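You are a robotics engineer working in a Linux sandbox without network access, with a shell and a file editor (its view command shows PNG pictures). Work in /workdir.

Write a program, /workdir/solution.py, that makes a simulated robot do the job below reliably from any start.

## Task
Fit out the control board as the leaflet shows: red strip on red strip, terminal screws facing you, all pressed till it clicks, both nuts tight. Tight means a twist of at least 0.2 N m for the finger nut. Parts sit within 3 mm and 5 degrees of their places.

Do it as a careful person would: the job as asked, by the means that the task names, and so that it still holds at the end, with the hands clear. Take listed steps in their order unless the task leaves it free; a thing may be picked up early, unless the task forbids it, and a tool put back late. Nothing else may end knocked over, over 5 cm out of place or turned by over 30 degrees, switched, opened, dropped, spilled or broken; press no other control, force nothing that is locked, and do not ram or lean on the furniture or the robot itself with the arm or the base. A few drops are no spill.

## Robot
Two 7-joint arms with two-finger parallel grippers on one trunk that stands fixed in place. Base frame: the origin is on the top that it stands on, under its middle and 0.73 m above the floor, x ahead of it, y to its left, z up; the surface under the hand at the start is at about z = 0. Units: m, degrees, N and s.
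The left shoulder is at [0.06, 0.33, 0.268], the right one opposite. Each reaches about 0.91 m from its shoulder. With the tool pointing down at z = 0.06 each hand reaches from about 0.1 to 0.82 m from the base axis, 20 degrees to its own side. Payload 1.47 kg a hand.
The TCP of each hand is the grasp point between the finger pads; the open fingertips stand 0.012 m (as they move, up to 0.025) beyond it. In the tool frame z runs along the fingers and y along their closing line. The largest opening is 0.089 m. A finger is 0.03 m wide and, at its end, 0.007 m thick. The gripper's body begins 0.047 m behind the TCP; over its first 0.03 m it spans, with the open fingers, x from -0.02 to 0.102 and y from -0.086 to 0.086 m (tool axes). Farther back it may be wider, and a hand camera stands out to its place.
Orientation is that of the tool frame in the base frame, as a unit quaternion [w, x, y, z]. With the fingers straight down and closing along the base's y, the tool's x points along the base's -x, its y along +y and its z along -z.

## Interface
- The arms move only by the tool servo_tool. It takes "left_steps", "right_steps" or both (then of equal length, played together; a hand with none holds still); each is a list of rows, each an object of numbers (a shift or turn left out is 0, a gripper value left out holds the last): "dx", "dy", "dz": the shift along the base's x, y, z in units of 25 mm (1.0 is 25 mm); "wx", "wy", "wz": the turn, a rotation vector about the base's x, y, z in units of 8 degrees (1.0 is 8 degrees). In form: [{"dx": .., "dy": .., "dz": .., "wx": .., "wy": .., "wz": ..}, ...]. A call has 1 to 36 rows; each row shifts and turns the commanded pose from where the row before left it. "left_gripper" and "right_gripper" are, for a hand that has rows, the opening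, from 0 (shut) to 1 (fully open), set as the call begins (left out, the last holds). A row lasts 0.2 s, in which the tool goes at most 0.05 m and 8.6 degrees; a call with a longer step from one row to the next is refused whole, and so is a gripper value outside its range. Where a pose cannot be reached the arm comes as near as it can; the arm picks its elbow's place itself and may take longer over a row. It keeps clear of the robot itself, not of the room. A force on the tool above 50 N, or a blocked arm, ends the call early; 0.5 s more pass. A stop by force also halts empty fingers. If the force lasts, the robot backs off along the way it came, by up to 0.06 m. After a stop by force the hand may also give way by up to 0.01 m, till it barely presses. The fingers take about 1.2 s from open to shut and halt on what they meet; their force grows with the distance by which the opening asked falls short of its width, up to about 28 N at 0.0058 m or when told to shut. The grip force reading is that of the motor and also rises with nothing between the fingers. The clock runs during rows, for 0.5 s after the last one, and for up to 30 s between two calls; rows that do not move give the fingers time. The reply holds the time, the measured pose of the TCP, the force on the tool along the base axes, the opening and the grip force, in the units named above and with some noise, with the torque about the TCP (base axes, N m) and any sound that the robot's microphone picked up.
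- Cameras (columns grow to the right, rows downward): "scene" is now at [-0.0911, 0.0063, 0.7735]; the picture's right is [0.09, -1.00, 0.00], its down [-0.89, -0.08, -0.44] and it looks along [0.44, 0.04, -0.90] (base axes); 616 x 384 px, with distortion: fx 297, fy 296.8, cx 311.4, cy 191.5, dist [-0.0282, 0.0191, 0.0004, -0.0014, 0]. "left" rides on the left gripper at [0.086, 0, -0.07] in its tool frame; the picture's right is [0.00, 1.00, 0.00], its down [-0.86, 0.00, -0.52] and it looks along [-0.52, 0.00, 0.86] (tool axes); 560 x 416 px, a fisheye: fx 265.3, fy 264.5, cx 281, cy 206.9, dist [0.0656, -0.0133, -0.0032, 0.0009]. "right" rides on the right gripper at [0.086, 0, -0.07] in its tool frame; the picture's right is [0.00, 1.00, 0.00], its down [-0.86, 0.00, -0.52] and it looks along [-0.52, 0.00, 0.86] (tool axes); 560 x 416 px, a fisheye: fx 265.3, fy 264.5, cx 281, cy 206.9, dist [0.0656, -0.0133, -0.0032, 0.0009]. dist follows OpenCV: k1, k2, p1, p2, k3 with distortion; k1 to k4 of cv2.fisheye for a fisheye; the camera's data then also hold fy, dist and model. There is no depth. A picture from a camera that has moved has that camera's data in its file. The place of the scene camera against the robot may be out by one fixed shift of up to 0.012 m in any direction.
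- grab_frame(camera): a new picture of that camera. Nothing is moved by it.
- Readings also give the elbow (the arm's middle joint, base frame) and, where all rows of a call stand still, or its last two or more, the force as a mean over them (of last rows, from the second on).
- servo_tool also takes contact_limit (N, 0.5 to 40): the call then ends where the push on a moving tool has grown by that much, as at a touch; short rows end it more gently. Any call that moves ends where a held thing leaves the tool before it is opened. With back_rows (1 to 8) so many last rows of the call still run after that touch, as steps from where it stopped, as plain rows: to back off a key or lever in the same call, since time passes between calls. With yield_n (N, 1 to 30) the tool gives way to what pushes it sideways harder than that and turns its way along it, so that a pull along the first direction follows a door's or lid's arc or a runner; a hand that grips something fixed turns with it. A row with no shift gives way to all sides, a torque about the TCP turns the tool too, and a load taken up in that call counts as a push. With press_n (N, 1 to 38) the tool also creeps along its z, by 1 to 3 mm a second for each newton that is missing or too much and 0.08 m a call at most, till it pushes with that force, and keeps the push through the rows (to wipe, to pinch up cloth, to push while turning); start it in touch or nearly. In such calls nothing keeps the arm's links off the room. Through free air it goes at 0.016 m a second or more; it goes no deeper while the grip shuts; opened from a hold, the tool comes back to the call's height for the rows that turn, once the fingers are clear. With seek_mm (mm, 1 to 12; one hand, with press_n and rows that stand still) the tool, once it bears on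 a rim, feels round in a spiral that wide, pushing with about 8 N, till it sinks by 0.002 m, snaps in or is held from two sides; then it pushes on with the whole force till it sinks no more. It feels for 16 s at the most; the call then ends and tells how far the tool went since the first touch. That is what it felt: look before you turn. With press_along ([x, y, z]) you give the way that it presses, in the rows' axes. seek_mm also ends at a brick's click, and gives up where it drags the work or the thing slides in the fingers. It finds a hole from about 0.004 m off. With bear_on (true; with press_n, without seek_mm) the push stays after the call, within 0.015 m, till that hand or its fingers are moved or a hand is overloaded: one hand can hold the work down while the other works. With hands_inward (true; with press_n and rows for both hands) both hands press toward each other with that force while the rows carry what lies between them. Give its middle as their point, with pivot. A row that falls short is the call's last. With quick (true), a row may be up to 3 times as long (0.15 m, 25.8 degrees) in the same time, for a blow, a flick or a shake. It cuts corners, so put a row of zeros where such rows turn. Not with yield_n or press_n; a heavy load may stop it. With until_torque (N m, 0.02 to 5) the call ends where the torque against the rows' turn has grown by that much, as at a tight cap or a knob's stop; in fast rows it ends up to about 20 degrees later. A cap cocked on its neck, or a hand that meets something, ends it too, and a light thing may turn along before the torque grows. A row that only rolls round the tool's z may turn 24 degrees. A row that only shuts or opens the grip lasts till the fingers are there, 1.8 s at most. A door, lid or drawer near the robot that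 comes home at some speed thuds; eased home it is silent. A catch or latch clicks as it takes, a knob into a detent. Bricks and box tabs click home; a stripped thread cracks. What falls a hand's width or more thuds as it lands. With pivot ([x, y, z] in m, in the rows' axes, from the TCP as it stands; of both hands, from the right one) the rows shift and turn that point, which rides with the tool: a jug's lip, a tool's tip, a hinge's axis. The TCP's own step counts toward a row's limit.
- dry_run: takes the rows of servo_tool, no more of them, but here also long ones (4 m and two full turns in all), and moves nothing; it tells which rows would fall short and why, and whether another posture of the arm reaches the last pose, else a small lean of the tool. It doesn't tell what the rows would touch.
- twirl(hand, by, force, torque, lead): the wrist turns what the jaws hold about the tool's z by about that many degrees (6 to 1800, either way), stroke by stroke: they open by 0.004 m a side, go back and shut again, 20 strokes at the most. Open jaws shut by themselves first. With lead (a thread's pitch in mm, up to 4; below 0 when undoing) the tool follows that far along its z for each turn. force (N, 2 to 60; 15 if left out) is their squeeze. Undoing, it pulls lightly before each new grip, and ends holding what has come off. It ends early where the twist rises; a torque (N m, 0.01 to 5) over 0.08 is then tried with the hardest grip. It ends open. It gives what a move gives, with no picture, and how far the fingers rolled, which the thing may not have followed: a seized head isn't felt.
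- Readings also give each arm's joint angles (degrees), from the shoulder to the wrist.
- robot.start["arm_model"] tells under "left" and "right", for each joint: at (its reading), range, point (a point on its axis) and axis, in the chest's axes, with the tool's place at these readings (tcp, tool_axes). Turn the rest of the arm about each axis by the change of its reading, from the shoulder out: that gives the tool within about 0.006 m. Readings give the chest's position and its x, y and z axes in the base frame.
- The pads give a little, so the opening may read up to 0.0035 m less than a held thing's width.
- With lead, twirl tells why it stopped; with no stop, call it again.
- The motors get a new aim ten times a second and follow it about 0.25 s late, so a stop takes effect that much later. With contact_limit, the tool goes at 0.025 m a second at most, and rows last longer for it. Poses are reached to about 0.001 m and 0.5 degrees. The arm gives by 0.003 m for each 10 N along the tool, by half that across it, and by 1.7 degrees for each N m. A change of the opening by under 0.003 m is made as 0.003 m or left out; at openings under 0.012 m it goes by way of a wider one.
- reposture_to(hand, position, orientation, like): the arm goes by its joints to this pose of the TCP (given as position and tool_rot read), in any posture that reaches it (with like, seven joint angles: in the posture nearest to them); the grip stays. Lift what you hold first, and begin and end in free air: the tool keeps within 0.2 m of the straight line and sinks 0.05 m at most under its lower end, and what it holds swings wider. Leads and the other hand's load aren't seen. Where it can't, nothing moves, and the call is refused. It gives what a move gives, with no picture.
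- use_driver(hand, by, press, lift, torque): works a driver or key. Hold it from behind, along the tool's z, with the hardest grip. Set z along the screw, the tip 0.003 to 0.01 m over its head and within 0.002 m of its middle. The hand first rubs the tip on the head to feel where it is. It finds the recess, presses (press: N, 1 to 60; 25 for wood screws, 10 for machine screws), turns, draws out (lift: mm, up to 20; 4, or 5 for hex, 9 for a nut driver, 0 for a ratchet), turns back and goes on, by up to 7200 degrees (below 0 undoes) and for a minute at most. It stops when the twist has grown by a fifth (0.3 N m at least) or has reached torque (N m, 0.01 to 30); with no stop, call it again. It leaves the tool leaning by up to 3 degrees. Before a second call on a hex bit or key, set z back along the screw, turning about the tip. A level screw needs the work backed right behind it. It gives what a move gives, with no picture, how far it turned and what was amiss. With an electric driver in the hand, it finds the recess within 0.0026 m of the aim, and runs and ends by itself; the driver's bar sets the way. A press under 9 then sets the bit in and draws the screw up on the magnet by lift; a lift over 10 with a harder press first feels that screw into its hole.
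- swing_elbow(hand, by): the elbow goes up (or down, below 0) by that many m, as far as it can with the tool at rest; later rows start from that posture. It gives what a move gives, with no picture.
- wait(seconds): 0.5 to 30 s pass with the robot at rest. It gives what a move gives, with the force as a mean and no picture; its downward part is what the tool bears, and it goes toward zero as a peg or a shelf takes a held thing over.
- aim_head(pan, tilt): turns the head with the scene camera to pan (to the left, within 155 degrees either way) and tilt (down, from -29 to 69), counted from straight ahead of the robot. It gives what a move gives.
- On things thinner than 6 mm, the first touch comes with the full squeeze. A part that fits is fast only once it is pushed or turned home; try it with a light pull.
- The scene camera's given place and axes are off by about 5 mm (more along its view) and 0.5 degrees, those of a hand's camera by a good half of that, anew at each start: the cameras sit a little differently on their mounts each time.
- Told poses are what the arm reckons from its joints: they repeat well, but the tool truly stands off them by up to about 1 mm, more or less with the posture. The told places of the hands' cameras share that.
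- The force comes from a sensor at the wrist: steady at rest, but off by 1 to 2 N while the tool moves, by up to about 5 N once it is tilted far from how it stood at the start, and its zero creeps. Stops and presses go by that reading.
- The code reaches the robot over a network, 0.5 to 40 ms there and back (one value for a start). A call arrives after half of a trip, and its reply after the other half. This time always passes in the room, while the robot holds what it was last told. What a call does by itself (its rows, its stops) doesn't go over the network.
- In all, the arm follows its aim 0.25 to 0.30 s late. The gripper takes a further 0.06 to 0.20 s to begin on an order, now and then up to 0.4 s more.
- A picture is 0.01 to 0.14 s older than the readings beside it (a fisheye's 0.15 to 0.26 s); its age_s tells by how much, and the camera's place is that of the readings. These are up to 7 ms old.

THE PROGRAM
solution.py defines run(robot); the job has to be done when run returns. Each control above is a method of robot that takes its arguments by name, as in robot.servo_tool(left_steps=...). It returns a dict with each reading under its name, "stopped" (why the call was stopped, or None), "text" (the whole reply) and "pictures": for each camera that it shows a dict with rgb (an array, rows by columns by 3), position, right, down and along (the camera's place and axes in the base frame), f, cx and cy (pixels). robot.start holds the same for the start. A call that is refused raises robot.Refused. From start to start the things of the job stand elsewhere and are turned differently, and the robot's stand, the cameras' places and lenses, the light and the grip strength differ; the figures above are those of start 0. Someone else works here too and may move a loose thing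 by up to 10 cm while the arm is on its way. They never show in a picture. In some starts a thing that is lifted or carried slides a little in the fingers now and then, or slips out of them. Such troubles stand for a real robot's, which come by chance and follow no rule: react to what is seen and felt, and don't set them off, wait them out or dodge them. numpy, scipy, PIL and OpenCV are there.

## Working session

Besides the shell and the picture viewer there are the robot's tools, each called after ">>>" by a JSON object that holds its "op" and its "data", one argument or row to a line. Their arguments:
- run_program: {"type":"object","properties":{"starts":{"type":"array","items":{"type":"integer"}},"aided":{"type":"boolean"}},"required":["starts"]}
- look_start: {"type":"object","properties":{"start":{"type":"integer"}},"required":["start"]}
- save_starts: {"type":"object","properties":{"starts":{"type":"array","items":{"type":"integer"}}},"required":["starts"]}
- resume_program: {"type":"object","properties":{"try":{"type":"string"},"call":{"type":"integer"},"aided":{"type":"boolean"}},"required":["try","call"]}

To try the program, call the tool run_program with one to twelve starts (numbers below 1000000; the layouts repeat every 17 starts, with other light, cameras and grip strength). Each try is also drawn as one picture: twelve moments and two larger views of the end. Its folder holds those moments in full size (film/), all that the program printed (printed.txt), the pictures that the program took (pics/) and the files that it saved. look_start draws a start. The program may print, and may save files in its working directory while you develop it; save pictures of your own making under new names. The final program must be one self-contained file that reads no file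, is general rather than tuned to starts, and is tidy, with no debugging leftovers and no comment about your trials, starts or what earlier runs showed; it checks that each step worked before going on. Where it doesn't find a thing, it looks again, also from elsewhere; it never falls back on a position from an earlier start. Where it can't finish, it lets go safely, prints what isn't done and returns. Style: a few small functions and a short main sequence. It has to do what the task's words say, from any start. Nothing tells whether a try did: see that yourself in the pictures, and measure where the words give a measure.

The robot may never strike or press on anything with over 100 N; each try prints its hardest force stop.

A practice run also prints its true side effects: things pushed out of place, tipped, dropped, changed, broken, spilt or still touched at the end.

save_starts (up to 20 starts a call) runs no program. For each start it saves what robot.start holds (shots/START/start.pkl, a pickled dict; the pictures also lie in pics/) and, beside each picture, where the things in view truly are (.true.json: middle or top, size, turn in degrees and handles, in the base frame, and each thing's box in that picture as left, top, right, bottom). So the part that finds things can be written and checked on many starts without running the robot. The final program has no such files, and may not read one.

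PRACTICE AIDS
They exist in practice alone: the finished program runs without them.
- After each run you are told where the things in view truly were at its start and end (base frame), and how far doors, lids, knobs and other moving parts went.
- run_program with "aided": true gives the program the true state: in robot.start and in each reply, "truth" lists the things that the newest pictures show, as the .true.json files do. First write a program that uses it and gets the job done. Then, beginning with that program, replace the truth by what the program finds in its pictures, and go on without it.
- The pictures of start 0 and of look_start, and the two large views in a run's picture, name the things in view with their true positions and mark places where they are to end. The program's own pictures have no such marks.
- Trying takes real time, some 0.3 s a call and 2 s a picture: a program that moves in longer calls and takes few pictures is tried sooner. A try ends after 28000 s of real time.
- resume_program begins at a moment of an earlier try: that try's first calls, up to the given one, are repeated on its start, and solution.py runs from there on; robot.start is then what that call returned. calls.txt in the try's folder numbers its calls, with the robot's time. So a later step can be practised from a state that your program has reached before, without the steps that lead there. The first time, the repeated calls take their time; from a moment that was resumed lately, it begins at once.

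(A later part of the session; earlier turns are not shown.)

```bash
cd /workdir/dev; cat src/e_bench.py src/f_find.py src/g_plan.py
```

```text
# ---------------------------------------------------------------- getting to know the table

WORK_AREA = (0.385, 0.52)  # how far from the board's middle the table and its free part reach
SURVEY = [(0.30, -0.10, 10, 28), (0.33, -0.40, 0, 18), (0.22, -0.09, 115, 15), (0.24, -0.52, -110, 15),
          (0.33, -0.22, -75, 10)]  # x, y, camera side and pitch of the right hand; the left one mirrors them


class Bench:
    """The two arms and what is known of the table."""

    def __init__(self, robot):
        self.link, self.terrain = Link(robot), Terrain()
        self.arms = left, right = [Arm(self.link, side, self.terrain) for side in ('left', 'right')]
        left.other, right.other = right, left
        self.board = None
        self.fitted = []   # (shape, pose in the board's frame) of the board and of what has been fitted
        self.scenery = []  # (shape, pose) of other things that are known
        self.views = []    # the latest pictures of the whole table
        self.visited = []  # points at which these pictures are out of date, or have been followed up
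        self.parts = []    # loose parts that have been seen from close by
        self.misses = []   # tool poses at which something has gone wrong
        self.chance = np.random.default_rng(0)

    @property
    def assembly(self):
        return [(shape, self.board @ placed) for shape, placed in self.fitted]

    @property
    def fixed(self):
        return self.assembly + self.scenery

    def redraw(self):
        self.terrain.set_known(self.fixed)

    def is_over_board(self, point, margin=0.0):
        return (np.abs(carry(inv(self.board), point)[:2]) < BOARD.corners.max(0)[:2] + margin).all()

    def scene_view(self):
        return View(*self.link.picture('scene'))

    def misgivings(self, tool):
        """A cost for tool poses near those at which something has gone wrong."""
        return sum(6 / (1 + (offset(tool, miss) ** 2).sum() / 200) for miss in self.misses)

    @contextlib.contextmanager
    def attempting(self, tool):
        """Remembers a tool pose at which something goes wrong, so that the next one chosen is a different one."""
        try:
            yield
        except Trouble:
            self.misses.append(tool)
            raise


def unfold(bench):
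    """Lifts both hands over everything on the table and parks them at the sides."""
    for arm in bench.arms:
        x, y, z = arm.tool[:3, 3]
        arm.glide(shift(z=max(0.34 - z, 0)) @ arm.tool, settle=0)
    for arm in sorted(bench.arms, key=lambda arm: arm.sign * arm.tool[1, 3]):
        arm.travel(arm.home, settle=0)


def spot_board(bench):
    for pan, tilt in ((0, 60), (12, 50), (-12, 50)):
        bench.link.call('aim_head', pan=pan, tilt=tilt)
        view = bench.scene_view()
        middle = np.array([0.32, 0, 0.01])
        _, match, placed = search(Patch(view, middle, 0.36, Z, 0.003), BOARD,
                                      [shift(*middle[:2]) @ turn(Z, yaw) for yaw in range(-32, 33, 8)], slide=0.3)[0]
        if match > 0.4:
            return refine([Patch(view, placed[:3, 3], 0.15)], [(BOARD, placed)], placed, (20, 20, 0, 0, 0, 10))[0] @ placed
    raise Trouble('the board is nowhere to be seen')


def survey(bench, stray=0.0):
    """Pictures of the whole table from above; the viewpoints stray from the usual ones by some share."""
    bench.views, bench.visited, bench.parts = [], [], []
    for arm in bench.arms:
        arm.other.park()
        for viewpoint in SURVEY:
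            x, y, side, pitch = viewpoint + stray * bench.chance.uniform(-1, 1, 4) * (0.05, 0.06, 40, 12)
            with contextlib.suppress(Trouble):
                arm.travel(pointing_down((x, y * arm.sign, 0.25 - 0.05 * stray), side * arm.sign, pitch))
                bench.views.append(arm.look())


def board_views(bench, arm):
    """Pictures of the board from all round."""
    arm.other.park()
    views = []
    for side in np.array([120, 60, 0, -60, -120]) * arm.sign + bearing(bench.board[:3, 3] - arm.shoulder):
        for height in (0.11, 0.15, 0.2):
            goal = pointing_down(bench.board[:3, 3] + height * Z, side) @ shift(-0.05)
            if arm.strain(goal) < 10:
                with contextlib.suppress(Trouble):
                    arm.travel(goal, settle=3)
                    views.append(arm.look())
                    break
    if len(views) < 2:
        raise Trouble(f'the {arm.side} hand cannot look at the board')
    return views


def calibrate(views, board):
    """The hand camera's true place on the tool, and the board's pose, from pictures of the board."""
    spotted = [search(Patch(view, board[:3, 3], 0.14, Z, 0.0015), BOARD, [board], slide=0.03)[0][2] for view in views]
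    board = pose(board[:3, :3], np.median(spotted, 0)[:3, 3])

    def placed(values):
        return board @ nudge([values[0], values[1], 0, 0, 0, values[2]])

    def scene(values, view):
        return [(BOARD, view.tool @ inv(nudge(values[3:])) @ inv(view.tool) @ placed(values))]

    values, _ = fit([Patch(view, carry(board, 0.015 * Z), 0.115, pitch=0.0009) for view in views], scene,
                    (0.5, 0.5, 0.4, 0.5, 0.5, 0.8, 0.3, 0.3, 0.3), np.array([10, 10, 5, 3, 3, 3, 1, 1, 1]),
                    (2.1, 1.2, 0.7))
    return nudge(values[3:]) @ CAMERA_MOUNT, placed(values)


def overview(view):
    """The table as one picture shows it, seen from above, without what is only glimpsed at a low angle."""
    x, y, height = view.camera[:3, 3]
    patch = Patch(view, (x, y, 0.004), 1.5 * height, Z, max(height / 170, MM))
    patch.usable &= norm(patch.points()[..., :2] - (x, y), axis=-1) < 1.6 * height
    return patch


def least_over(terrain, patches, images):
    """For each cell of the terrain, the least value that any of the patches has there (2 where none sees it)."""
    least = np.full(terrain.CELLS, 2, np.float32)
    for patch, image in zip(patches, images):
        corners = (patch.points()[(0, 0, -1), (0, -1, 0), :2] - terrain.CORNER)[:, ::-1] / MM
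        warp = cv2.getAffineTransform(np.float32([(0, 0), (1, 0), (0, 1)]) * (patch.size - 1), np.float32(corners))
        least = np.minimum(least, cv2.warpAffine(np.where(patch.usable, image, np.float32(2)), warp,
                                                 terrain.CELLS[::-1], flags=cv2.INTER_NEAREST, borderValue=2))
    return least


def map_strange(bench):
    """Enters whatever is large and not wood, such as the leaflets, in the terrain."""
    terrain, patches = bench.terrain, [overview(view) for view in bench.views]
    evidence = [blur(patch.unlike('wood') - np.minimum(np.minimum(patch.unlike('metal'), patch.unlike('black')), 0.5), 2)
                for patch in patches]
    covered = (least_over(terrain, patches, evidence) > 0) & ~grow(terrain.known > 0, 6)
    covered[:terrain.cells(0.2 * X)[0]] = False
    covered = ~grow(~grow(covered, 2), 2)
    large = np.uint8(covered & grow(~grow(~covered, 30), 38))
    terrain.set_strange(cv2.morphologyEx(large, cv2.MORPH_CLOSE, np.ones((81, 1), np.uint8)) > 0,
                        bench.board[0, 3] + WORK_AREA[0])


def map_loose(bench, views, besides=()):
    """Notes where the pictures show loose things, other than the given (shape, pose) pairs."""
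    patches = [overview(view) for view in views]
    least = least_over(bench.terrain, patches, [blur(patch.unexplained([*bench.fixed, *besides]), 1) for patch in patches])
    bench.terrain.loose = np.where(least < 2, grow((least > 0.4) & (least < 2), 1), bench.terrain.loose)


def patches_at(views, point, radius, count, axis=None, pitch=0.0):
    """Patches round a point from the nearest few of the views that show it whole."""
    views = sorted(views, key=lambda view: norm((view.camera[:3, 3] - point) * (1.6, 1.6, 1)))
    shown = (view for view in views if view.sample(point + np.mgrid[-1:2, -1:2, :1].T[0] * radius / 3)[1].all())
    return [Patch(view, point, radius, axis, pitch) for view in itertools.islice(shown, count)]


def find_tray(bench):
    near = carry(bench.board, (0, -0.2, 0))
    patches = patches_at(bench.views, near, 0.2, 3, Z, 0.002)
    poses = [pose(bench.board[:3, :3], near) @ turn(Z, yaw) for yaw in range(-30, 31, 6)]
    _, match, placed = max((search(patch, TRAY, poses, bench.fixed, 0.12)[0] for patch in patches), key=lambda e: e[0])
    if match > 0.5:
        patches = patches_at(bench.views, placed[:3, 3], 0.09, 3)
        bench.scenery = [(TRAY, refine(patches, [(TRAY, placed)], placed, (10, 10, 0, 0, 0, 10))[0] @ placed)]
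        bench.redraw()


def prepare(bench):
    """Finds the board, calibrates both hand cameras on it and maps the table."""
    terrain = bench.terrain
    terrain.set_strange(terrain.beyond(0.39))
    unfold(bench)
    bench.board, bench.fitted = spot_board(bench), [(BOARD, pose())]
    terrain.set_strange(terrain.beyond(bench.board[0, 3] + 0.14), bench.board[0, 3] + WORK_AREA[0])
    bench.redraw()
    for arm in bench.arms:
        arm.eye, bench.board = calibrate(board_views(bench, arm), bench.board)
    bench.redraw()
    survey(bench)
    find_tray(bench)
    map_strange(bench)
    map_loose(bench, bench.views)


# ---------------------------------------------------------------- finding the parts

DOUBT = 20  # mm2: readings of a part whose scores differ by less are not told apart


def poses_at(bench, kind, point, rests, step):
    """The ways in which a part may lie round a point."""
    ground = np.median(bench.terrain.ground[bench.terrain.cells(point + np.mgrid[-2:3, -2:3, :1].T * 0.005)])
    return [shift(*point[:2], ground) @ kind.resting(rest, yaw) for rest in rests
            for yaw in range(0, 360 // (len(kind.twins) if rest[2, 2] ** 2 > 0.99 else 1), step)]


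def glimpses(bench, kind):
    """Points, not yet visited, at which the part's colour stands out, the plainest first."""
    found = []
    for patch in map(overview, bench.views):
        merit = np.maximum(patch.unexplained(bench.fixed) - patch.unlike(kind.colour), 0) * patch.usable
        merit = blur(merit, min(kind.shape.radius, 0.06) / 3.5 / patch.pitch)
        peaks = (merit == cv2.dilate(merit, np.ones((9, 9), np.uint8))) & (merit > 0.08)
        found += zip(merit[peaks], patch.points()[peaks])
    points = []
    for _, point in sorted(found, key=lambda entry: -entry[0]):
        if ((np.abs(point - bench.board[:3, 3])[:2] < WORK_AREA).all() and bench.terrain.may_bear(point)
                and is_apart(point, points, kind.shape.radius * 0.9) and is_apart(point, bench.visited, 0.016)):
            points.append(point)
    return points


def is_apart(point, others, distance):
    return all(norm((point - other)[:2]) > distance for other in others)


def leads(bench, kind, thorough):
    """Points at which the pictures of the table seem to show a part: those on the board, then the likeliest."""
    found, radius = [], kind.shape.radius
    for point in glimpses(bench, kind)[:25]:
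        poses = poses_at(bench, kind, point, kind.rests[:None if thorough else 2], 10 if kind is BRIDGE else 30)
        results = [search(patch, kind.shape, poses, bench.fixed, radius * 0.7)[0]
                   for patch in patches_at(bench.views, point, radius * 1.7 + 0.008, 2, Z, radius / 16)]
        if results:
            score, match = np.mean([result[:2] for result in results], 0)
            if score > (10 if thorough else 25) and match > (0.25 if thorough else 0.45):
                middle = Part(kind, results[0][2]).middle
                found.append((match + bench.is_over_board(middle), middle))
    return [point for _, point in sorted(found, key=lambda entry: -entry[0])]


def close_view(bench, point, radius, along=0 * X):
    """A picture of what lies at a point, from as near as a hand can easily get, and along some line if it can."""
    options = []
    for arm, distance, side, pitch in itertools.product(bench.arms, (0.06, 0.09, 0.13, 0.2), range(0, 360, 30),
                                                        (0, 20, -20, 40)):
        tool = pointing_down(point, side, pitch) @ shift(-0.035, 0, -max(distance, radius * 1.2))
        joints = arm.posture(tool)
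        if joints is not None:
            cost = 30 * distance + abs(pitch) / 40 - 12 * abs(unit((tool @ arm.eye)[:3, 3] - point) @ along)
            options.append((cost + arm.effort(joints) + bench.misgivings(tool) + bench.chance.random() / 2,
                            arm, tool, joints))
    for _, arm, tool, joints in sorted(options, key=lambda option: option[0]):
        sight = np.linspace(point + 0.012 * Z, (tool @ arm.eye)[:3, 3], 30)[3:]
        if arm.can_pass(joints) and arm.room(joints, FULL_OPENING) > 0.005 and bench.terrain.clearance(sight, 2) > 0:
            with contextlib.suppress(Trouble), bench.attempting(tool):
                arm.travel(tool, settle=0)
                arm.glide(tool, opening=FULL_OPENING)
                return arm.look()
    raise Trouble('no hand gets near enough to look')


def guesses_at(bench, view, point, wanted):
    """The likeliest readings of what lies at a point, each either way round, among the parts whose colour shows."""
    radius, found = max(wanted.shape.radius, 0.018), []
    patch, core = (Patch(view, point, size, Z, radius / 22) for size in (radius * 1.8, radius * 0.9))
    for kind in KINDS:
        if kind is wanted or BRIDGE not in (kind, wanted) and np.mean(core.unlike(kind.colour) < 0.3) > 0.02:
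            for rest in kind.rests:
                poses = poses_at(bench, kind, point, [rest], 5 if kind is BRIDGE else 20)
                results = search(patch, kind.shape, poses, bench.fixed, radius * 0.55)
                turned = [result for result in results if norm(offset(results[0][2], result[2])[3:]) > 130]
                found += [Part(kind, placed, score) for score, _, placed in results[:1] + turned[:1]]
    return sorted(found, key=lambda part: -part.score)[:8]


def identify(bench, views, guesses):
    """Fits each guess to the pictures. Gives the different ones that match the latest picture, the best first."""
    point, radius = guesses[0].middle, max(guesses[0].kind.shape.radius * 1.1, 0.024)
    patches = [Patch(view, point, radius, pitch=radius / 90) for view in views]
    leeway = (3, 3, 0.5, 2, 2, 10) if len(views) == 1 else (3, 3, 1.5, 5, 5, 10)
    found = []
    for guess in guesses:
        motion, gain = refine(patches, [guess.item], shift(*guess.middle), leeway, fixed=bench.fixed)
        scores, matches = zip(*(search(patch, guess.kind.shape, [motion @ guess.pose], bench.fixed)[0][:2]
                                for patch in patches))
        if matches[-1] > 0.35 and scores[-1] > 15:
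            found.append(Part(guess.kind, motion @ guess.pose, sum(scores) + 0.5 * gain * (patches[0].pitch / MM) ** 2))
            found[-1].match, found[-1].gain = matches[-1], 0.5 * gain * (patches[0].pitch / MM) ** 2
    found.sort(key=lambda part: -part.score)
    return [part for rank, part in enumerate(found) if not any(map(part.lies_like, found[:rank]))]


def study(bench, point, kind):
    """Looks closely at what lies at a point, and along its axes too while two readings of it fit alike."""
    views = [close_view(bench, point, kind.shape.radius)]
    guesses = identify(bench, views, guesses_at(bench, views[0], point, kind))
    for axis in range(3):
        rivals = [guess for guess in guesses if guess.score > guesses[0].score - DOUBT]
        if len(rivals) > 1 and any(rival.kind is kind for rival in rivals) and abs(rivals[0].pose[2, axis]) < 0.7:
            views.append(close_view(bench, rivals[0].middle, kind.shape.radius, rivals[0].pose[:3, axis]))
            guesses = identify(bench, views, guesses[:4])
    note_part(bench, point, guesses[:1])
    return views, guesses


def find(bench, kind):
    """Looks for a loose part, over the whole table again if need be. Gives close pictures and their readings."""
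    for sweep in range(4):
        if sweep or not bench.views:
            survey(bench, stray=min(sweep / 2, 1))
            map_loose(bench, bench.views)
        known, tried = [part.middle for part in bench.parts if part.kind is kind], []
        for point in itertools.chain(known, (point for thorough in (False, True)[:1 + (sweep > 0)]
                                             for point in leads(bench, kind, thorough)[:4])):
            if is_apart(point, tried, 0.012):
                tried.append(point)
                with contextlib.suppress(Trouble):
                    views, guesses = study(bench, point, kind)
                    if guesses and guesses[0].kind is kind:
                        return views, guesses
    raise Trouble(f'no loose {kind.name} is to be found')


def note_part(bench, point, parts):
    """Replaces what was known of a point by the parts that lie there now."""
    points = [point, *(part.middle for part in parts)]
    bench.visited += points
    bench.parts = [*parts, *(part for part in bench.parts if is_apart(part.middle, points, 0.012))]


# ---------------------------------------------------------------- choosing how to take hold

SKIM, STANDOFF = 0.8 * MM, 0.04  # the fingertips' height over the ground at a grasp; the length of an approach
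PURPOSE_COSTS = {'fit': 0, 'pass': 6, 'move': 12, 'drag': 19}
DRAG = 0.045                     # how far a part is drawn out of a tight place
HOVER, RELEASE = 0.052, 0.006    # the height of a part over its seat before it is fitted; how far the fingers then open


@dataclass
class Hold:
    """A way to take a part: to fit it at once, to pass it to the other hand, or just to move or drag it."""
    purpose: str
    tool: np.ndarray
    width: float
    opening: float
    cost: float


def swept(tool, width, opening):
    """Points that the fingers' ends pass as they shut."""
    return carry(tool, np.vstack([points[points[:, 2] > -0.02]
                                  for points in map(finger_points, np.round([opening, width], 3))]))


def top_holds(terrain, part):
    if part.pose[2, 2] > 0.95:
        upright = shift(*part.pose[:3, 3]) @ turn(Z, bearing(part.pose[:, 0]))
        for twin, (grip, width), slack in itertools.product(part.kind.twins, part.kind.grips, (0.012, 0.006)):
            tool = upright @ twin @ inv(grip)
            if terrain.clearance(swept(tool, width, width + slack), 2) > 0:
                yield Hold('fit', tool, width, width + slack, 0.006 / slack + grip[2, 3] * 100)


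def side_holds(terrain, part, skew):
    """Holds as deep as the ground allows, closing at a skew to one of the part's axes, the hand leaning either way."""
    kind = part.kind
    head = (max(height for _, height in kind.holds) - 1.2) * MM
    twins = kind.twins[:(len(kind.twins) + 1) // 2] if abs(part.pose[2, 2]) > 0.9 else [UPRIGHT]
    for placed, axis in itertools.product([part.pose @ twin for twin in twins], range(3)):
        if abs(placed[2, axis]) > 0.6:
            continue
        points, across = carry(placed, kind.points), bearing(placed[:, axis]) + skew
        span = points @ turn(Z, across)[:3, 0]
        square = skew == 0 and abs(placed[2, axis]) < 0.3
        if square:
            span = kind.points[:, axis]
            faces = [points[np.abs(span - end) < 0.6 * MM] for end in (span.min(), span.max())]
        else:
            faces = [points[np.abs((points - part.middle) @ turn(Z, across)[:3, 1]) < kind.shape.radius / 4]]
        width = np.ptp(span)
        for side, pitch, slack in itertools.product((90, -90), (0, 12, -12, 25, -22, -31, 40, 52), (0.012, 0.006)):
            if width + slack > 0.08:
                continue
            level = pointing_down(part.middle, across + side)
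            tool = level @ turn(Y, pitch) @ shift(z=-fingertip(width))
            moves = np.linspace(-1, 1, 65)[:, None] * max(0.024, kind.shape.radius / 3) * level[:3, 0]
            fingers = swept(tool, width, width + slack)
            lifts = SKIM - terrain.clearance(fingers[fingers[:, 2] < 0.045] + moves[:, None], 2)
            moves = (moves[:, None] + (lifts[:, None] + np.arange(12) * MM)[..., None] * Z).reshape(-1, 3)
            area = np.min([pad_area(carry(inv(tool), face), moves @ tool[:3, :3], width) for face in faces], 0)
            edge = carry(inv(placed) @ tool, [(x, 0, fingertip(width) - back) for x in (-0.015, 0.015)
                                              for back in (0, 0.027)])[:, 2].max() + moves @ placed[:3, 2]
            cost = (30 / (area + 0.1) + 0.02 * norm(moves, axis=1) / MM + 0.006 / slack + abs(pitch) / 40
                    + np.tile(np.arange(12), len(lifts)) * 0.1 + 4 * (axis == 2) + abs(skew) / 10)
            leaves_head = (edge < head) & (axis < 2) & square & (kind is not BRIDGE)
            for purpose, costs in (('move', cost), ('pass', np.where(leaves_head, cost, np.inf))):
                best = costs.argmin()
                if area[best] > 7 and costs[best] < np.inf:
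                    yield Hold(purpose, shift(*moves[best]) @ tool, width, width + slack, costs[best])


def tip_holds(terrain, part):
    """Poses of the shut hand, upright or leaning, in which its lowest edge is on top of the part."""
    top = np.r_[part.middle[:2], carry(part.pose, part.kind.points)[:, 2].max()]
    for side, pitch, roll in itertools.product(range(0, 360, 20), (0, -20, 20, 40, 55), (0, 20, -20, 38, -38)):
        tool = pointing_down(top, side, pitch) @ turn(X, roll)
        tips = carry(tool, finger_points(0))
        tool = shift(*top - tips[tips[:, 2] < tips[:, 2].min() + MM].mean(0)) @ tool
        if terrain.clearance(carry(tool, finger_points(0)), 2) > 0:
            yield Hold('drag', tool, 0, 0, (abs(pitch) + abs(roll)) / 15)


def pad_area(face, moves, width):
    """How many square millimetres of a face (tool frame) the pad covers after each of some moves of the tool."""
    face = np.unique(np.round(face[:, ::2] / MM), axis=0) * MM
    return ((np.abs(face[:, 0] - moves[:, :1]) < 0.015) & (face[:, 1] - moves[:, 2:] < fingertip(width))).sum(1)


def seatings(arm, kind, grip, width, seat):
    """The turns of the part with which the arm can bring it to its seat, with their cost, the easiest first."""
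    options = []
    for twin in kind.twins:
        tool = seat @ twin @ inv(grip)
        strain = max(arm.strain(shift(z=height) @ tool) for height in (0, HOVER))
        if strain < math.inf:
            options.append((strain + 10 * (arm.terrain.clearance(swept(tool, width, width + RELEASE), 2) < 0), twin))
    return sorted(options, key=lambda option: option[0])


def receiving_grips(taker, kind, given, width, seat):
    """The grips in which a hand can take a part from the other one and then fit it: (cost, grip, width)."""
    found = []
    for number, (grip, own_width) in enumerate(kind.grips):
        places = seatings(taker, kind, grip, own_width, seat)
        if places and not hands_clash(inv(given), round(width + 0.01, 3), inv(grip), round(own_width + 0.01, 3)):
            found.append((places[0][0] + 2 * abs(grip[1, :3] @ given[1, :3]) + number // 2, grip, own_width))
    return sorted(found, key=lambda entry: entry[0])


def leads_on(arm, part, hold, seat):
    """Whether the arm can make a hold and go on from it as intended."""
    grip = inv(hold.tool) @ part.pose
    if arm.strain(hold.tool) + arm.strain(shift(z=STANDOFF) @ hold.tool) == math.inf:
        return False
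    if hold.purpose == 'fit':
        return bool(seatings(arm, part.kind, grip, hold.width, seat))
    return hold.purpose != 'pass' or bool(receiving_grips(arm.other, part.kind, grip, hold.width, seat))


def best_hold(bench, part, seat, makeshifts=True):
    """The arm and the hold with which to take a part, or None; skewed holds and drags where square ones are poor."""
    terrain, best = bench.terrain, (math.inf, None)
    families = [itertools.chain(top_holds(terrain, part), side_holds(terrain, part, 0))]
    if makeshifts:
        families += [*(side_holds(terrain, part, skew) for skew in (15, -15, 30, -30, 45)), tip_holds(terrain, part)]
    for number, holds in enumerate(families):
        options = []
        for hold in holds:
            points = np.vstack([swept(hold.tool, hold.width, hold.opening), *[carry(hold.tool, PALM_POINTS)] * 20])
            cost = (hold.cost + PURPOSE_COSTS[hold.purpose] + min(terrain.crowding(points) / 30, 10)
                    + bench.misgivings(hold.tool))
            options += [(cost + arm.effort(joints), arm, hold) for arm in bench.arms
                        if (joints := arm.posture(hold.tool)) is not None]
        for cost, arm, hold in sorted(options, key=lambda option: option[0]):
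            if cost < best[0] and leads_on(arm, part, hold, seat):
                best = cost, (arm, hold)
        if best[0] < 19 + number * 0.7:
            break
    return best[1]
```

```bash
cd /workdir/dev; cat src/h_handle.py src/i_fit.py src/j_main.py
```

```text
# ---------------------------------------------------------------- taking, moving and passing parts

def squeeze(arm, width, leeway=2.5 * MM):
    """Shuts the fingers, and checks that they hold something of this width, or within a leeway under it."""
    arm.set_opening(0)
    if not max(width - leeway, 2 * MM) < arm.opening < width + 2.5 * MM:
        raise Trouble(f'the {arm.side} fingers shut to {arm.opening / MM:.1f} mm, not to {width / MM:.1f} mm')


def aim(bench, kind, seat):
    """Brings a hand over a loose part and looks again until it is sure of it. Gives the arm, the hold and the part."""
    studied, guesses = find(bench, kind)
    views = studied
    for _ in range(4):
        part = guesses[0]
        map_loose(bench, views, [part.item])
        plan = best_hold(bench, part, seat)
        if plan is None:
            note_part(bench, part.middle, [])
            raise Trouble(f'no hand can get hold of the {kind.name}')
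        arm, hold = plan
        over, wide = shift(z=STANDOFF) @ hold.tool, min(hold.width + 0.035, FULL_OPENING)
        with bench.attempting(hold.tool):
            arm.set_opening(wide if arm.room(arm.posture(over), wide) > 0.008 else hold.opening)
            arm.travel(over)
        views = [*studied, arm.look()]
        guesses = identify(bench, views, guesses[:3])
        note_part(bench, part.middle, guesses[:1])
        if not guesses or guesses[0].kind is not kind:
            raise Trouble(f'the {kind.name} is no longer where it was seen')
        seen = guesses[0]
        change = min((offset(part.pose, seen.pose @ twin) for twin in kind.twins), key=norm)
        spin = 0 if kind.twins is ROUND and part.pose[2, 2] ** 2 > 0.9 else (part.pose[:3, :3] @ change[3:])[2]
        if norm(seen.middle - part.middle) < 2 * MM and abs(spin) < 5 and norm(change[3:]) < 16:
            motion = shift(*(seen.middle - part.middle)[:2]) @ about(part.middle, turn(Z, spin))
            hold.tool = motion @ hold.tool
            return arm, hold, Part(kind, motion @ part.pose)
    raise Trouble(f'the pictures of the {kind.name} do not agree')


def take(bench, arm, hold, part):
    """Lowers the fingers round a part, grips it and lifts it, gently at first."""
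    with bench.attempting(hold.tool), arm.retreating(shift(z=STANDOFF) @ hold.tool, hold.opening):
        arm.glide(shift(z=STANDOFF * 0.7) @ hold.tool, opening=hold.opening)
        if arm.feel_to(hold.tool) > 2 * MM:
            raise Trouble(f'the fingers met something on their way to the {part.kind.name}')
        squeeze(arm, hold.width, hold.width / 2 if hold.purpose == 'move' else 2.5 * MM)
        grip = inv(pose(hold.tool[:3, :3], arm.tool[:3, 3])) @ part.pose
        if arm.move(shift(z=0.009) @ arm.aim, 0.003, contact_limit=8 + np.clip(arm.reading('ft_force')[2], 0, 25)):
            note_part(bench, part.middle, [part] if arm.opening < 2 * MM else [])
            raise Trouble(f'the {part.kind.name} does not come up')
        arm.load, arm.lying = (part.kind, shift(y=-carry(grip, part.kind.shape.middle)[1]) @ grip), part.pose
        arm.glide(shift(z=STANDOFF - 0.004) @ arm.aim, settle=0, step=0.012)
        arm.check_load()
    note_part(bench, part.middle, [])


def free_spots(bench, radius):
    """Points of the bare table with room round them, the handiest first."""
    terrain = bench.terrain
    points = np.mgrid[0.16:0.46:0.015, -0.48:0.48:0.015, :1].T.reshape(-1, 3)
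    spare = terrain.room()[terrain.cells(points)] - radius
    cost = -np.minimum(spare, 0.035) * 12 + np.abs(points[:, 0] - 0.28) + np.abs(points[:, 1]) * 0.3
    return points[spare > 0.005][np.argsort(cost[spare > 0.005])]


def resting_places(bench, arm):
    """The places on the bare table at which the arm can put its part down as it lay before, the handiest first."""
    kind, grip = arm.load
    lying, terrain, options = kind.resting(arm.lying), bench.terrain, []
    for rank, spot in enumerate(free_spots(bench, kind.shape.radius * (0.4 if kind is BRIDGE else 1))[:240:4]):
        for yaw in range(0, 360, 20):
            part = Part(kind, shift(*spot) @ turn(Z, yaw) @ lying)
            joints = arm.posture(part.pose @ inv(grip))
            if joints is not None:
                options.append((rank / 15 + arm.effort(joints) + bench.chance.random() / 2, part))
    for _, part in sorted(options, key=lambda option: option[0]):
        tool = part.pose @ inv(grip)
        points = np.vstack([carry(part.pose, kind.points), swept(tool, arm.opening, arm.opening + 0.012)])
        if not (terrain.heights[terrain.cells(points)].any() or terrain.crowding(points)
                or arm.strain(tool) + arm.strain(shift(z=STANDOFF + 0.005) @ tool) == math.inf):
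            yield part


def set_down(bench, arm, seat):
    """Puts the held part on the bare table, if it can at a place from which it can be taken and fitted."""
    def is_handy(part):
        plan = seat is not None and best_hold(bench, part, seat, makeshifts=False)
        return plan and plan[1].purpose != 'move'

    grip, places = arm.load[1], list(itertools.islice(resting_places(bench, arm), 12))
    for part in itertools.chain(filter(is_handy, places), places):
        tool = part.pose @ inv(grip)
        try:
            arm.travel(shift(z=STANDOFF + 0.005) @ tool, settle=0)
        except Trouble:
            arm.check_load()
            continue
        arm.feel_to(shift(z=3 * MM) @ tool, 3)
        arm.feel_to(shift(z=-MM) @ tool, 3, MM)
        bench.terrain.loose |= bench.terrain.layer([part.item]) > 0
        note_part(bench, part.middle, [part])
        return let_go(arm)
    raise Trouble(f'there is no room to put the {arm.load[0].name} down')


def drag(bench, arm, hold, part):
    """Draws a part out of a tight place, under the tips of the shut fingers."""
    terrain, points, room = bench.terrain, carry(part.pose, part.kind.points[::5]), bench.terrain.room()

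    def hindrance(way):
        track = (points + np.linspace(0.2, 1, 5)[:, None, None] * way).reshape(-1, 3)
        return (100 * np.mean(terrain.heights[terrain.cells(track)] > points[:, 2].min() + MM)
                + 10 * terrain.crowding(track) / len(track) - 20 * room[terrain.cells(part.middle + way)]
                + 20 * norm((part.middle + way - (0.28, 0, 0)) * (1, 0.5, 0)) + bench.chance.random() / 2
                + max(arm.strain(shift(*way + height * Z) @ hold.tool) for height in (0, STANDOFF)) / 10)

    way = min((turn(Z, angle)[:3, 0] * DRAG for angle in range(0, 360, 15)), key=hindrance)
    bench.misses.append(hold.tool)
    arm.set_opening(0)
    arm.feel_to(shift(z=-4 * MM) @ hold.tool, 2)
    arm.servo([dict(zip(('dx', 'dy'), way / 0.025 / 12))] * 12, press_n=4, press_along=[0, 0, -1])
    arm.aim = arm.tool
    arm.glide(shift(z=STANDOFF + 0.005) @ arm.aim, settle=0, step=0.012)
    note_part(bench, part.middle, [Part(part.kind, shift(*way / 2) @ part.pose)])


def let_go(arm, by=0.01):
    arm.load = None
    arm.set_opening(arm.opening + by)
    arm.glide(shift(z=STANDOFF + 0.005) @ arm.tool, settle=0, step=0.012)


def meeting(bench, arm, relations):
    """A pose for a hand, low over the bare table, at which the other one can take up one of some lists of poses
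    (in the first hand's frame). The lists come with a cost; gives the pose and the number of the list."""
    other, options = arm.other, []
    for _ in range(3000):
        x, y, z, side, pitch, roll = bench.chance.uniform((0.14, -0.25, 0.08, 0, -100, -40), (0.45, 0.25, 0.22, 360, 100, 40))
        tool = pointing_down((x, y, z), side, pitch) @ turn(X, roll)
        if tool[1, 2] * arm.sign < -0.2 or (joints := arm.posture(tool)) is None:
            continue
        over_board = bench.is_over_board(tool[:3, 3], 0.04)
        for number, (cost, poses) in enumerate(relations):
            if (tool @ poses[0])[2, 2] < 0.2 and (facing := other.posture(tool @ poses[0])) is not None:
                options.append((cost + arm.effort(joints) + other.effort(facing) + 2 * over_board + 10 * z, number, tool, joints))
    for _, number, tool, joints in sorted(options, key=lambda option: option[0]):
        postures = [other.posture(tool @ step) for step in relations[number][1]]
        if (all(facing is not None and other.can_pass(facing) for facing in postures)
                and arm.gap_to(joints, postures[0]) > 0.005 and all(
                    arm.posture(tool @ shift(z=-back)) is not None and arm.can_pass(arm.posture(tool @ shift(z=-back)))
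                    for back in (0, 0.05))):
            return tool, number
    raise Trouble('the hands find no place to meet')


def gauge(holder, views, leeway):
    """Corrects the held part's pose in the fingers, in which it may have slid or turned, from pictures."""
    part, hands = holder.held, [arm.fingers for arm in (holder, holder.other)]
    patches = [Patch(view, part.middle, part.kind.shape.radius * 1.6, past_fingers=False) for view in views]
    motion, _ = refine(patches, [part.item], pose(holder.tool[:3, :3], part.middle), leeway, (3.2, 2.1, 1.2, 0.7), hands)
    holder.load = part.kind, inv(holder.tool) @ motion @ part.pose


def hand_over(bench, giver, seat):
    """Passes the held part to the other hand, which takes it by its head. Gives that arm."""
    taker, (kind, given) = giver.other, giver.load
    grips = receiving_grips(taker, kind, given, giver.opening, seat)
    tool, number = meeting(bench, giver, [(cost, [given @ inv(grip) @ shift(z=-back) for back in (0.06, 0)])
                                          for cost, grip, _ in grips])
    _, grip, width = grips[number]
    giver.travel(tool)
    with giver.keeping_still():
        taker.travel(giver.held.pose @ inv(grip) @ shift(z=-0.06), settle=0)
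    taker.glide(giver.held.pose @ inv(grip) @ shift(z=-0.03), settle=3, opening=width + 0.035)
    giver.check_load()
    gauge(giver, [giver.look(), taker.look()], (3, 1, 3, 1, 8, 1))
    goals = (giver.held.pose @ inv(grip) @ shift(z=-back * MM) for back in np.arange(0, 3, 0.5))
    goal = next((goal for goal in goals if not hands_clash(giver.tool, round(giver.opening, 3), goal, round(width, 3))), None)
    if goal is None:
        raise Trouble(f'too little of the {kind.name} stands out of the fingers')
    with taker.retreating(goal @ shift(z=-0.06), width + 0.01):
        taker.glide(goal @ shift(z=-0.018), opening=width + 0.01)
        if taker.feel_to(goal) > 2 * MM:
            raise Trouble(f'the fingers met something on their way to the {kind.name}')
        squeeze(taker, width)
    taker.load, taker.lying, giver.load = (kind, inv(goal) @ giver.held.pose), UPRIGHT, None
    giver.set_opening(giver.opening + 0.012)
    giver.glide(giver.tool @ shift(z=-0.05), settle=3, step=0.012, opening=FULL_OPENING)
    taker.check_load()
    gauge(taker, [giver.look(), taker.look()], (2, 0, 2, 0, 1, 0))
    return taker


def fetch(bench, kind, seat):
    """Gets a part into a hand in a grip in which it can be fitted. Gives that arm."""
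    for _ in range(4):
        arm, hold, part = aim(bench, kind, seat)
        if hold.purpose == 'drag':
            drag(bench, arm, hold, part)
            continue
        take(bench, arm, hold, part)
        if hold.purpose != 'move':
            return arm if hold.purpose == 'fit' else hand_over(bench, arm, seat)
        set_down(bench, arm, seat)
    raise Trouble(f'the {kind.name} cannot be laid so that it can be fitted')


# ---------------------------------------------------------------- fitting the parts

PECKS = sorted(itertools.product(np.arange(-2, 3) * 0.7 * MM, np.arange(-2, 3) * MM), key=norm)[:13]
NUT_TORQUE, LEAST_TORQUE = 0.3, 0.225  # N m: the twist that is asked for, and the least that will do
THREAD_PITCH, NUT_TRAVEL = 1.0, 2070    # mm; degrees from the start of the thread down to the bridge


def track_board(bench, arm, point):
    """Corrects the board's pose from a picture of the place round a point. Tells how far the point was out."""
    view, before = arm.look(), bench.board
    wide, close = Patch(view, point, 0.1, Z, 0.0012), Patch(view, point, 0.07)
    for patch in (wide, close):
        patch.usable &= ~grow(patch.render([arm.held.item] if arm.load else [])[0] > 0, 3)
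    whole = Shape([solid.moved(placed) for shape, placed in bench.fitted for solid in shape.solids])
    _, match, placed = search(wide, whole, [before], slide=0.02)[0]
    if match > 0.4:
        pivot = pose(before[:3, :3], point)
        bench.board = refine([close], [(whole, placed)], pivot, (3, 3, 0, 0, 0, 2))[0] @ placed
    else:
        for hand in (arm, arm.other):
            hand.park()
        bench.board = spot_board(bench)
    bench.redraw()
    return norm(carry(bench.board @ inv(before), point) - point) if match > 0.4 else math.inf


def line_up(bench, arm, socket):
    """Brings the held part over its socket. Gives the socket, turned as the part will sit in it."""
    kind, grip = arm.load
    for _ in range(4):
        options = seatings(arm, kind, grip, arm.opening, bench.board @ socket)
        if not options:
            raise Trouble(f'the {arm.side} hand cannot bring the {kind.name} to its place')
        turned = socket @ options[0][1]
        arm.travel(shift(z=HOVER) @ bench.board @ turned @ inv(grip), settle=3)
        arm.check_load()
        if track_board(bench, arm, carry(bench.board, socket[:3, 3])) < 5 * MM:
            return turned
    raise Trouble('the board is not where it was seen')


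def level(arm, seat):
    """How many millimetres the held part stands over its seat."""
    return (arm.held.pose - seat)[2, 3] / MM


def enter(arm, seat, rim, lead):
    """Dabs the part onto the rim of its socket at one point after another, till it sinks in by more than its lead."""
    goal = seat @ inv(arm.load[1])
    if arm.feel_to(shift(z=(rim + 4) * MM) @ goal, step=0.005) > 2 * MM:
        raise Trouble(f'something is in the way of the {arm.load[0].name}')
    arm.link.clicked = False
    for peck in PECKS[:7] + PECKS:
        arm.glide(shift(*peck, (rim + 2) * MM) @ goal, settle=1, step=0.012)
        under = shift(*peck, (rim - 4) * MM) @ goal
        if arm.move(under, 0.0015, 3) and not arm.link.clicked:
            break
        arm.aim = under
        if arm.link.clicked or level(arm, seat) < rim - lead:
            return
        rim = max(rim, level(arm, seat))
        arm.glide(shift(*peck, (rim + 2) * MM) @ goal, settle=0, step=0.003)
    raise Trouble(f'the {arm.load[0].name} does not go into its place')


def press_home(arm, seat):
    """Presses ever harder, easing off once in between, till the part clicks or slides off its socket."""
    for force in (10, 20, 28, 1, 22, 34):
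        arm.press(force)
        if arm.link.clicked or norm((arm.held.pose - seat)[:2, 3]) > 3.5 * MM:
            break
    arm.press(1)
    if not arm.link.clicked:
        raise Trouble(f'the {arm.load[0].name} does not click home')


def slide_home(arm, seat):
    """Lowers the part along the studs till it rests."""
    arm.feel_to(shift(z=(2 - level(arm, seat)) * MM) @ arm.aim)
    arm.press(5)
    arm.press(1, 3)
    if abs(level(arm, seat)) > 3:
        raise Trouble(f'the {arm.load[0].name} does not come to rest at its place')


def is_tight(stopped):
    """Whether the reason for which the twirling has ended tells of enough twist."""
    slipped = re.search(r'about (\d*\.\d+) N m', stopped)
    return 'torque asked' in stopped or bool(slipped) and float(slipped[1]) > LEAST_TORQUE


def screw_home(arm, seat):
    """Starts the nut on its thread and turns it till it is down and tight; takes it off again if it jams."""
    arm.press(4)
    arm.servo([{'wz': -2}] * 6 + [{}], press_n=4)
    arm.press(1, 4)
    start, rolled, stops = arm.tool[:3, 3], 0, []
    while rolled < 2 * NUT_TRAVEL and len(stops) < 3:
        reply = arm.twirl(by=720, force=15 + 10 * len(stops), torque=NUT_TORQUE, lead=THREAD_PITCH)
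        rolled += abs(reply['fingers rolled'])
        if reply['stopped']:
            if rolled > 0.75 * NUT_TRAVEL and is_tight(reply['stopped']):
                return
            stops.append(reply['stopped'])
        arm.move(pose(arm.aim[:3, :3], start - min(rolled, NUT_TRAVEL) / 360 * THREAD_PITCH * MM * Z), 0.004, 2)
    for _ in range(3):
        arm.twirl(by=-1080, force=25, lead=-THREAD_PITCH)
        if arm.reading('grip_force') > 8:
            break
    else:
        arm.load = None
    raise Trouble(f'the nut does not go down and come tight: {stops}')


@dataclass
class Step:
    kind: Kind
    place: tuple  # of the part's foot in the board's frame (mm)
    rim: float    # how far over that place the part meets the rim of its socket (mm)
    lead: float   # how much lower it must get, under a light push, to be in (mm)
    finish: object

    @property
    def socket(self):
        return shift(*np.array(self.place) * MM)


LEAFLET = (
    [Step(kind, (*place, 12.3), 6.5, 2.6, press_home)
     for kind, place in zip([BLUE_DRIVER] * 4 + [GOLD_DRIVER] * 2, DRIVER_SOCKETS)]
    + [Step(RADIO, (*RADIO_SOCKET, 12.3), 6.3, 0.6, press_home)]
    + [Step(kind, (*place, 12.4), 5.9, 0.6, press_home) for kind, place in zip(FUSES, FUSE_SOCKETS)]
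    + [Step(TERMINAL, (*place, 10.5), 7.2, 1.6, press_home) for place in TERMINAL_SOCKETS]
    + [Step(PILLAR, (*place, RAIL_TOP), STUD_TOP - RAIL_TOP, 2, slide_home) for place in STUDS]
    + [Step(BRIDGE, (STUDS[0][0], 0, 40.4), STUD_TOP - 40.4, 1.6, slide_home)]
    + [Step(NUT, (*place, 44.2), STUD_TOP - 44.2, 0.8, screw_home) for place in STUDS])


def fit_part(bench, step):
    arm = fetch(bench, step.kind, bench.board @ step.socket)
    socket = line_up(bench, arm, step.socket)
    seat = bench.board @ socket
    with arm.retreating(arm.aim, arm.opening + RELEASE):
        enter(arm, seat, step.rim, step.lead)
        step.finish(arm, seat)
    bench.fitted.append((step.kind.shape, socket))
    bench.redraw()
    with contextlib.suppress(Trouble):
        let_go(arm, RELEASE)


# ---------------------------------------------------------------- the job

ATTEMPTS = 14


def empty_hands(bench, seat):
    """Puts down what the hands hold after a step has gone wrong; a lost part calls for new pictures of the table."""
    bench.link.call('wait', seconds=1)
    for arm in bench.arms:
        arm.aim = arm.tool
        if arm.room(arm.joints, arm.opening) < 0.005:
            arm.break_free()
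        if arm.load and arm.opening < 2 * MM:
            arm.load, bench.views = None, []
        if arm.load:
            set_down(bench, arm, seat)


def persist(bench, task, step=None):
    """Does a task, from the beginning again whenever something goes wrong."""
    name = step.kind.name if step else 'survey of the table'
    for attempt in range(ATTEMPTS):
        try:
            if attempt:
                empty_hands(bench, step and bench.board @ step.socket)
            if attempt % 4 == 3:
                bench.views = []
                withdraw(bench)
            return task()
        except Exception as trouble:
            print(f'{name}: {trouble}')
    raise Trouble(f'{ATTEMPTS} attempts at the {name} have failed')


def withdraw(bench):
    """Parks both hands clear of the work."""
    for arm in bench.arms * 2:
        try:
            arm.park()
        except Trouble:
            arm.break_free()


def run(robot):
    bench, steps = Bench(robot), list(LEAFLET)
    try:
        persist(bench, lambda: prepare(bench))
        while steps:
            persist(bench, lambda: fit_part(bench, steps[0]), steps[0])
            steps.pop(0)
    except Trouble as trouble:
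        print(f'Stopped: {trouble}. Not fitted: {", ".join(step.kind.name for step in steps)}.')
        with contextlib.suppress(Trouble):
            empty_hands(bench, None)
    withdraw(bench)
```

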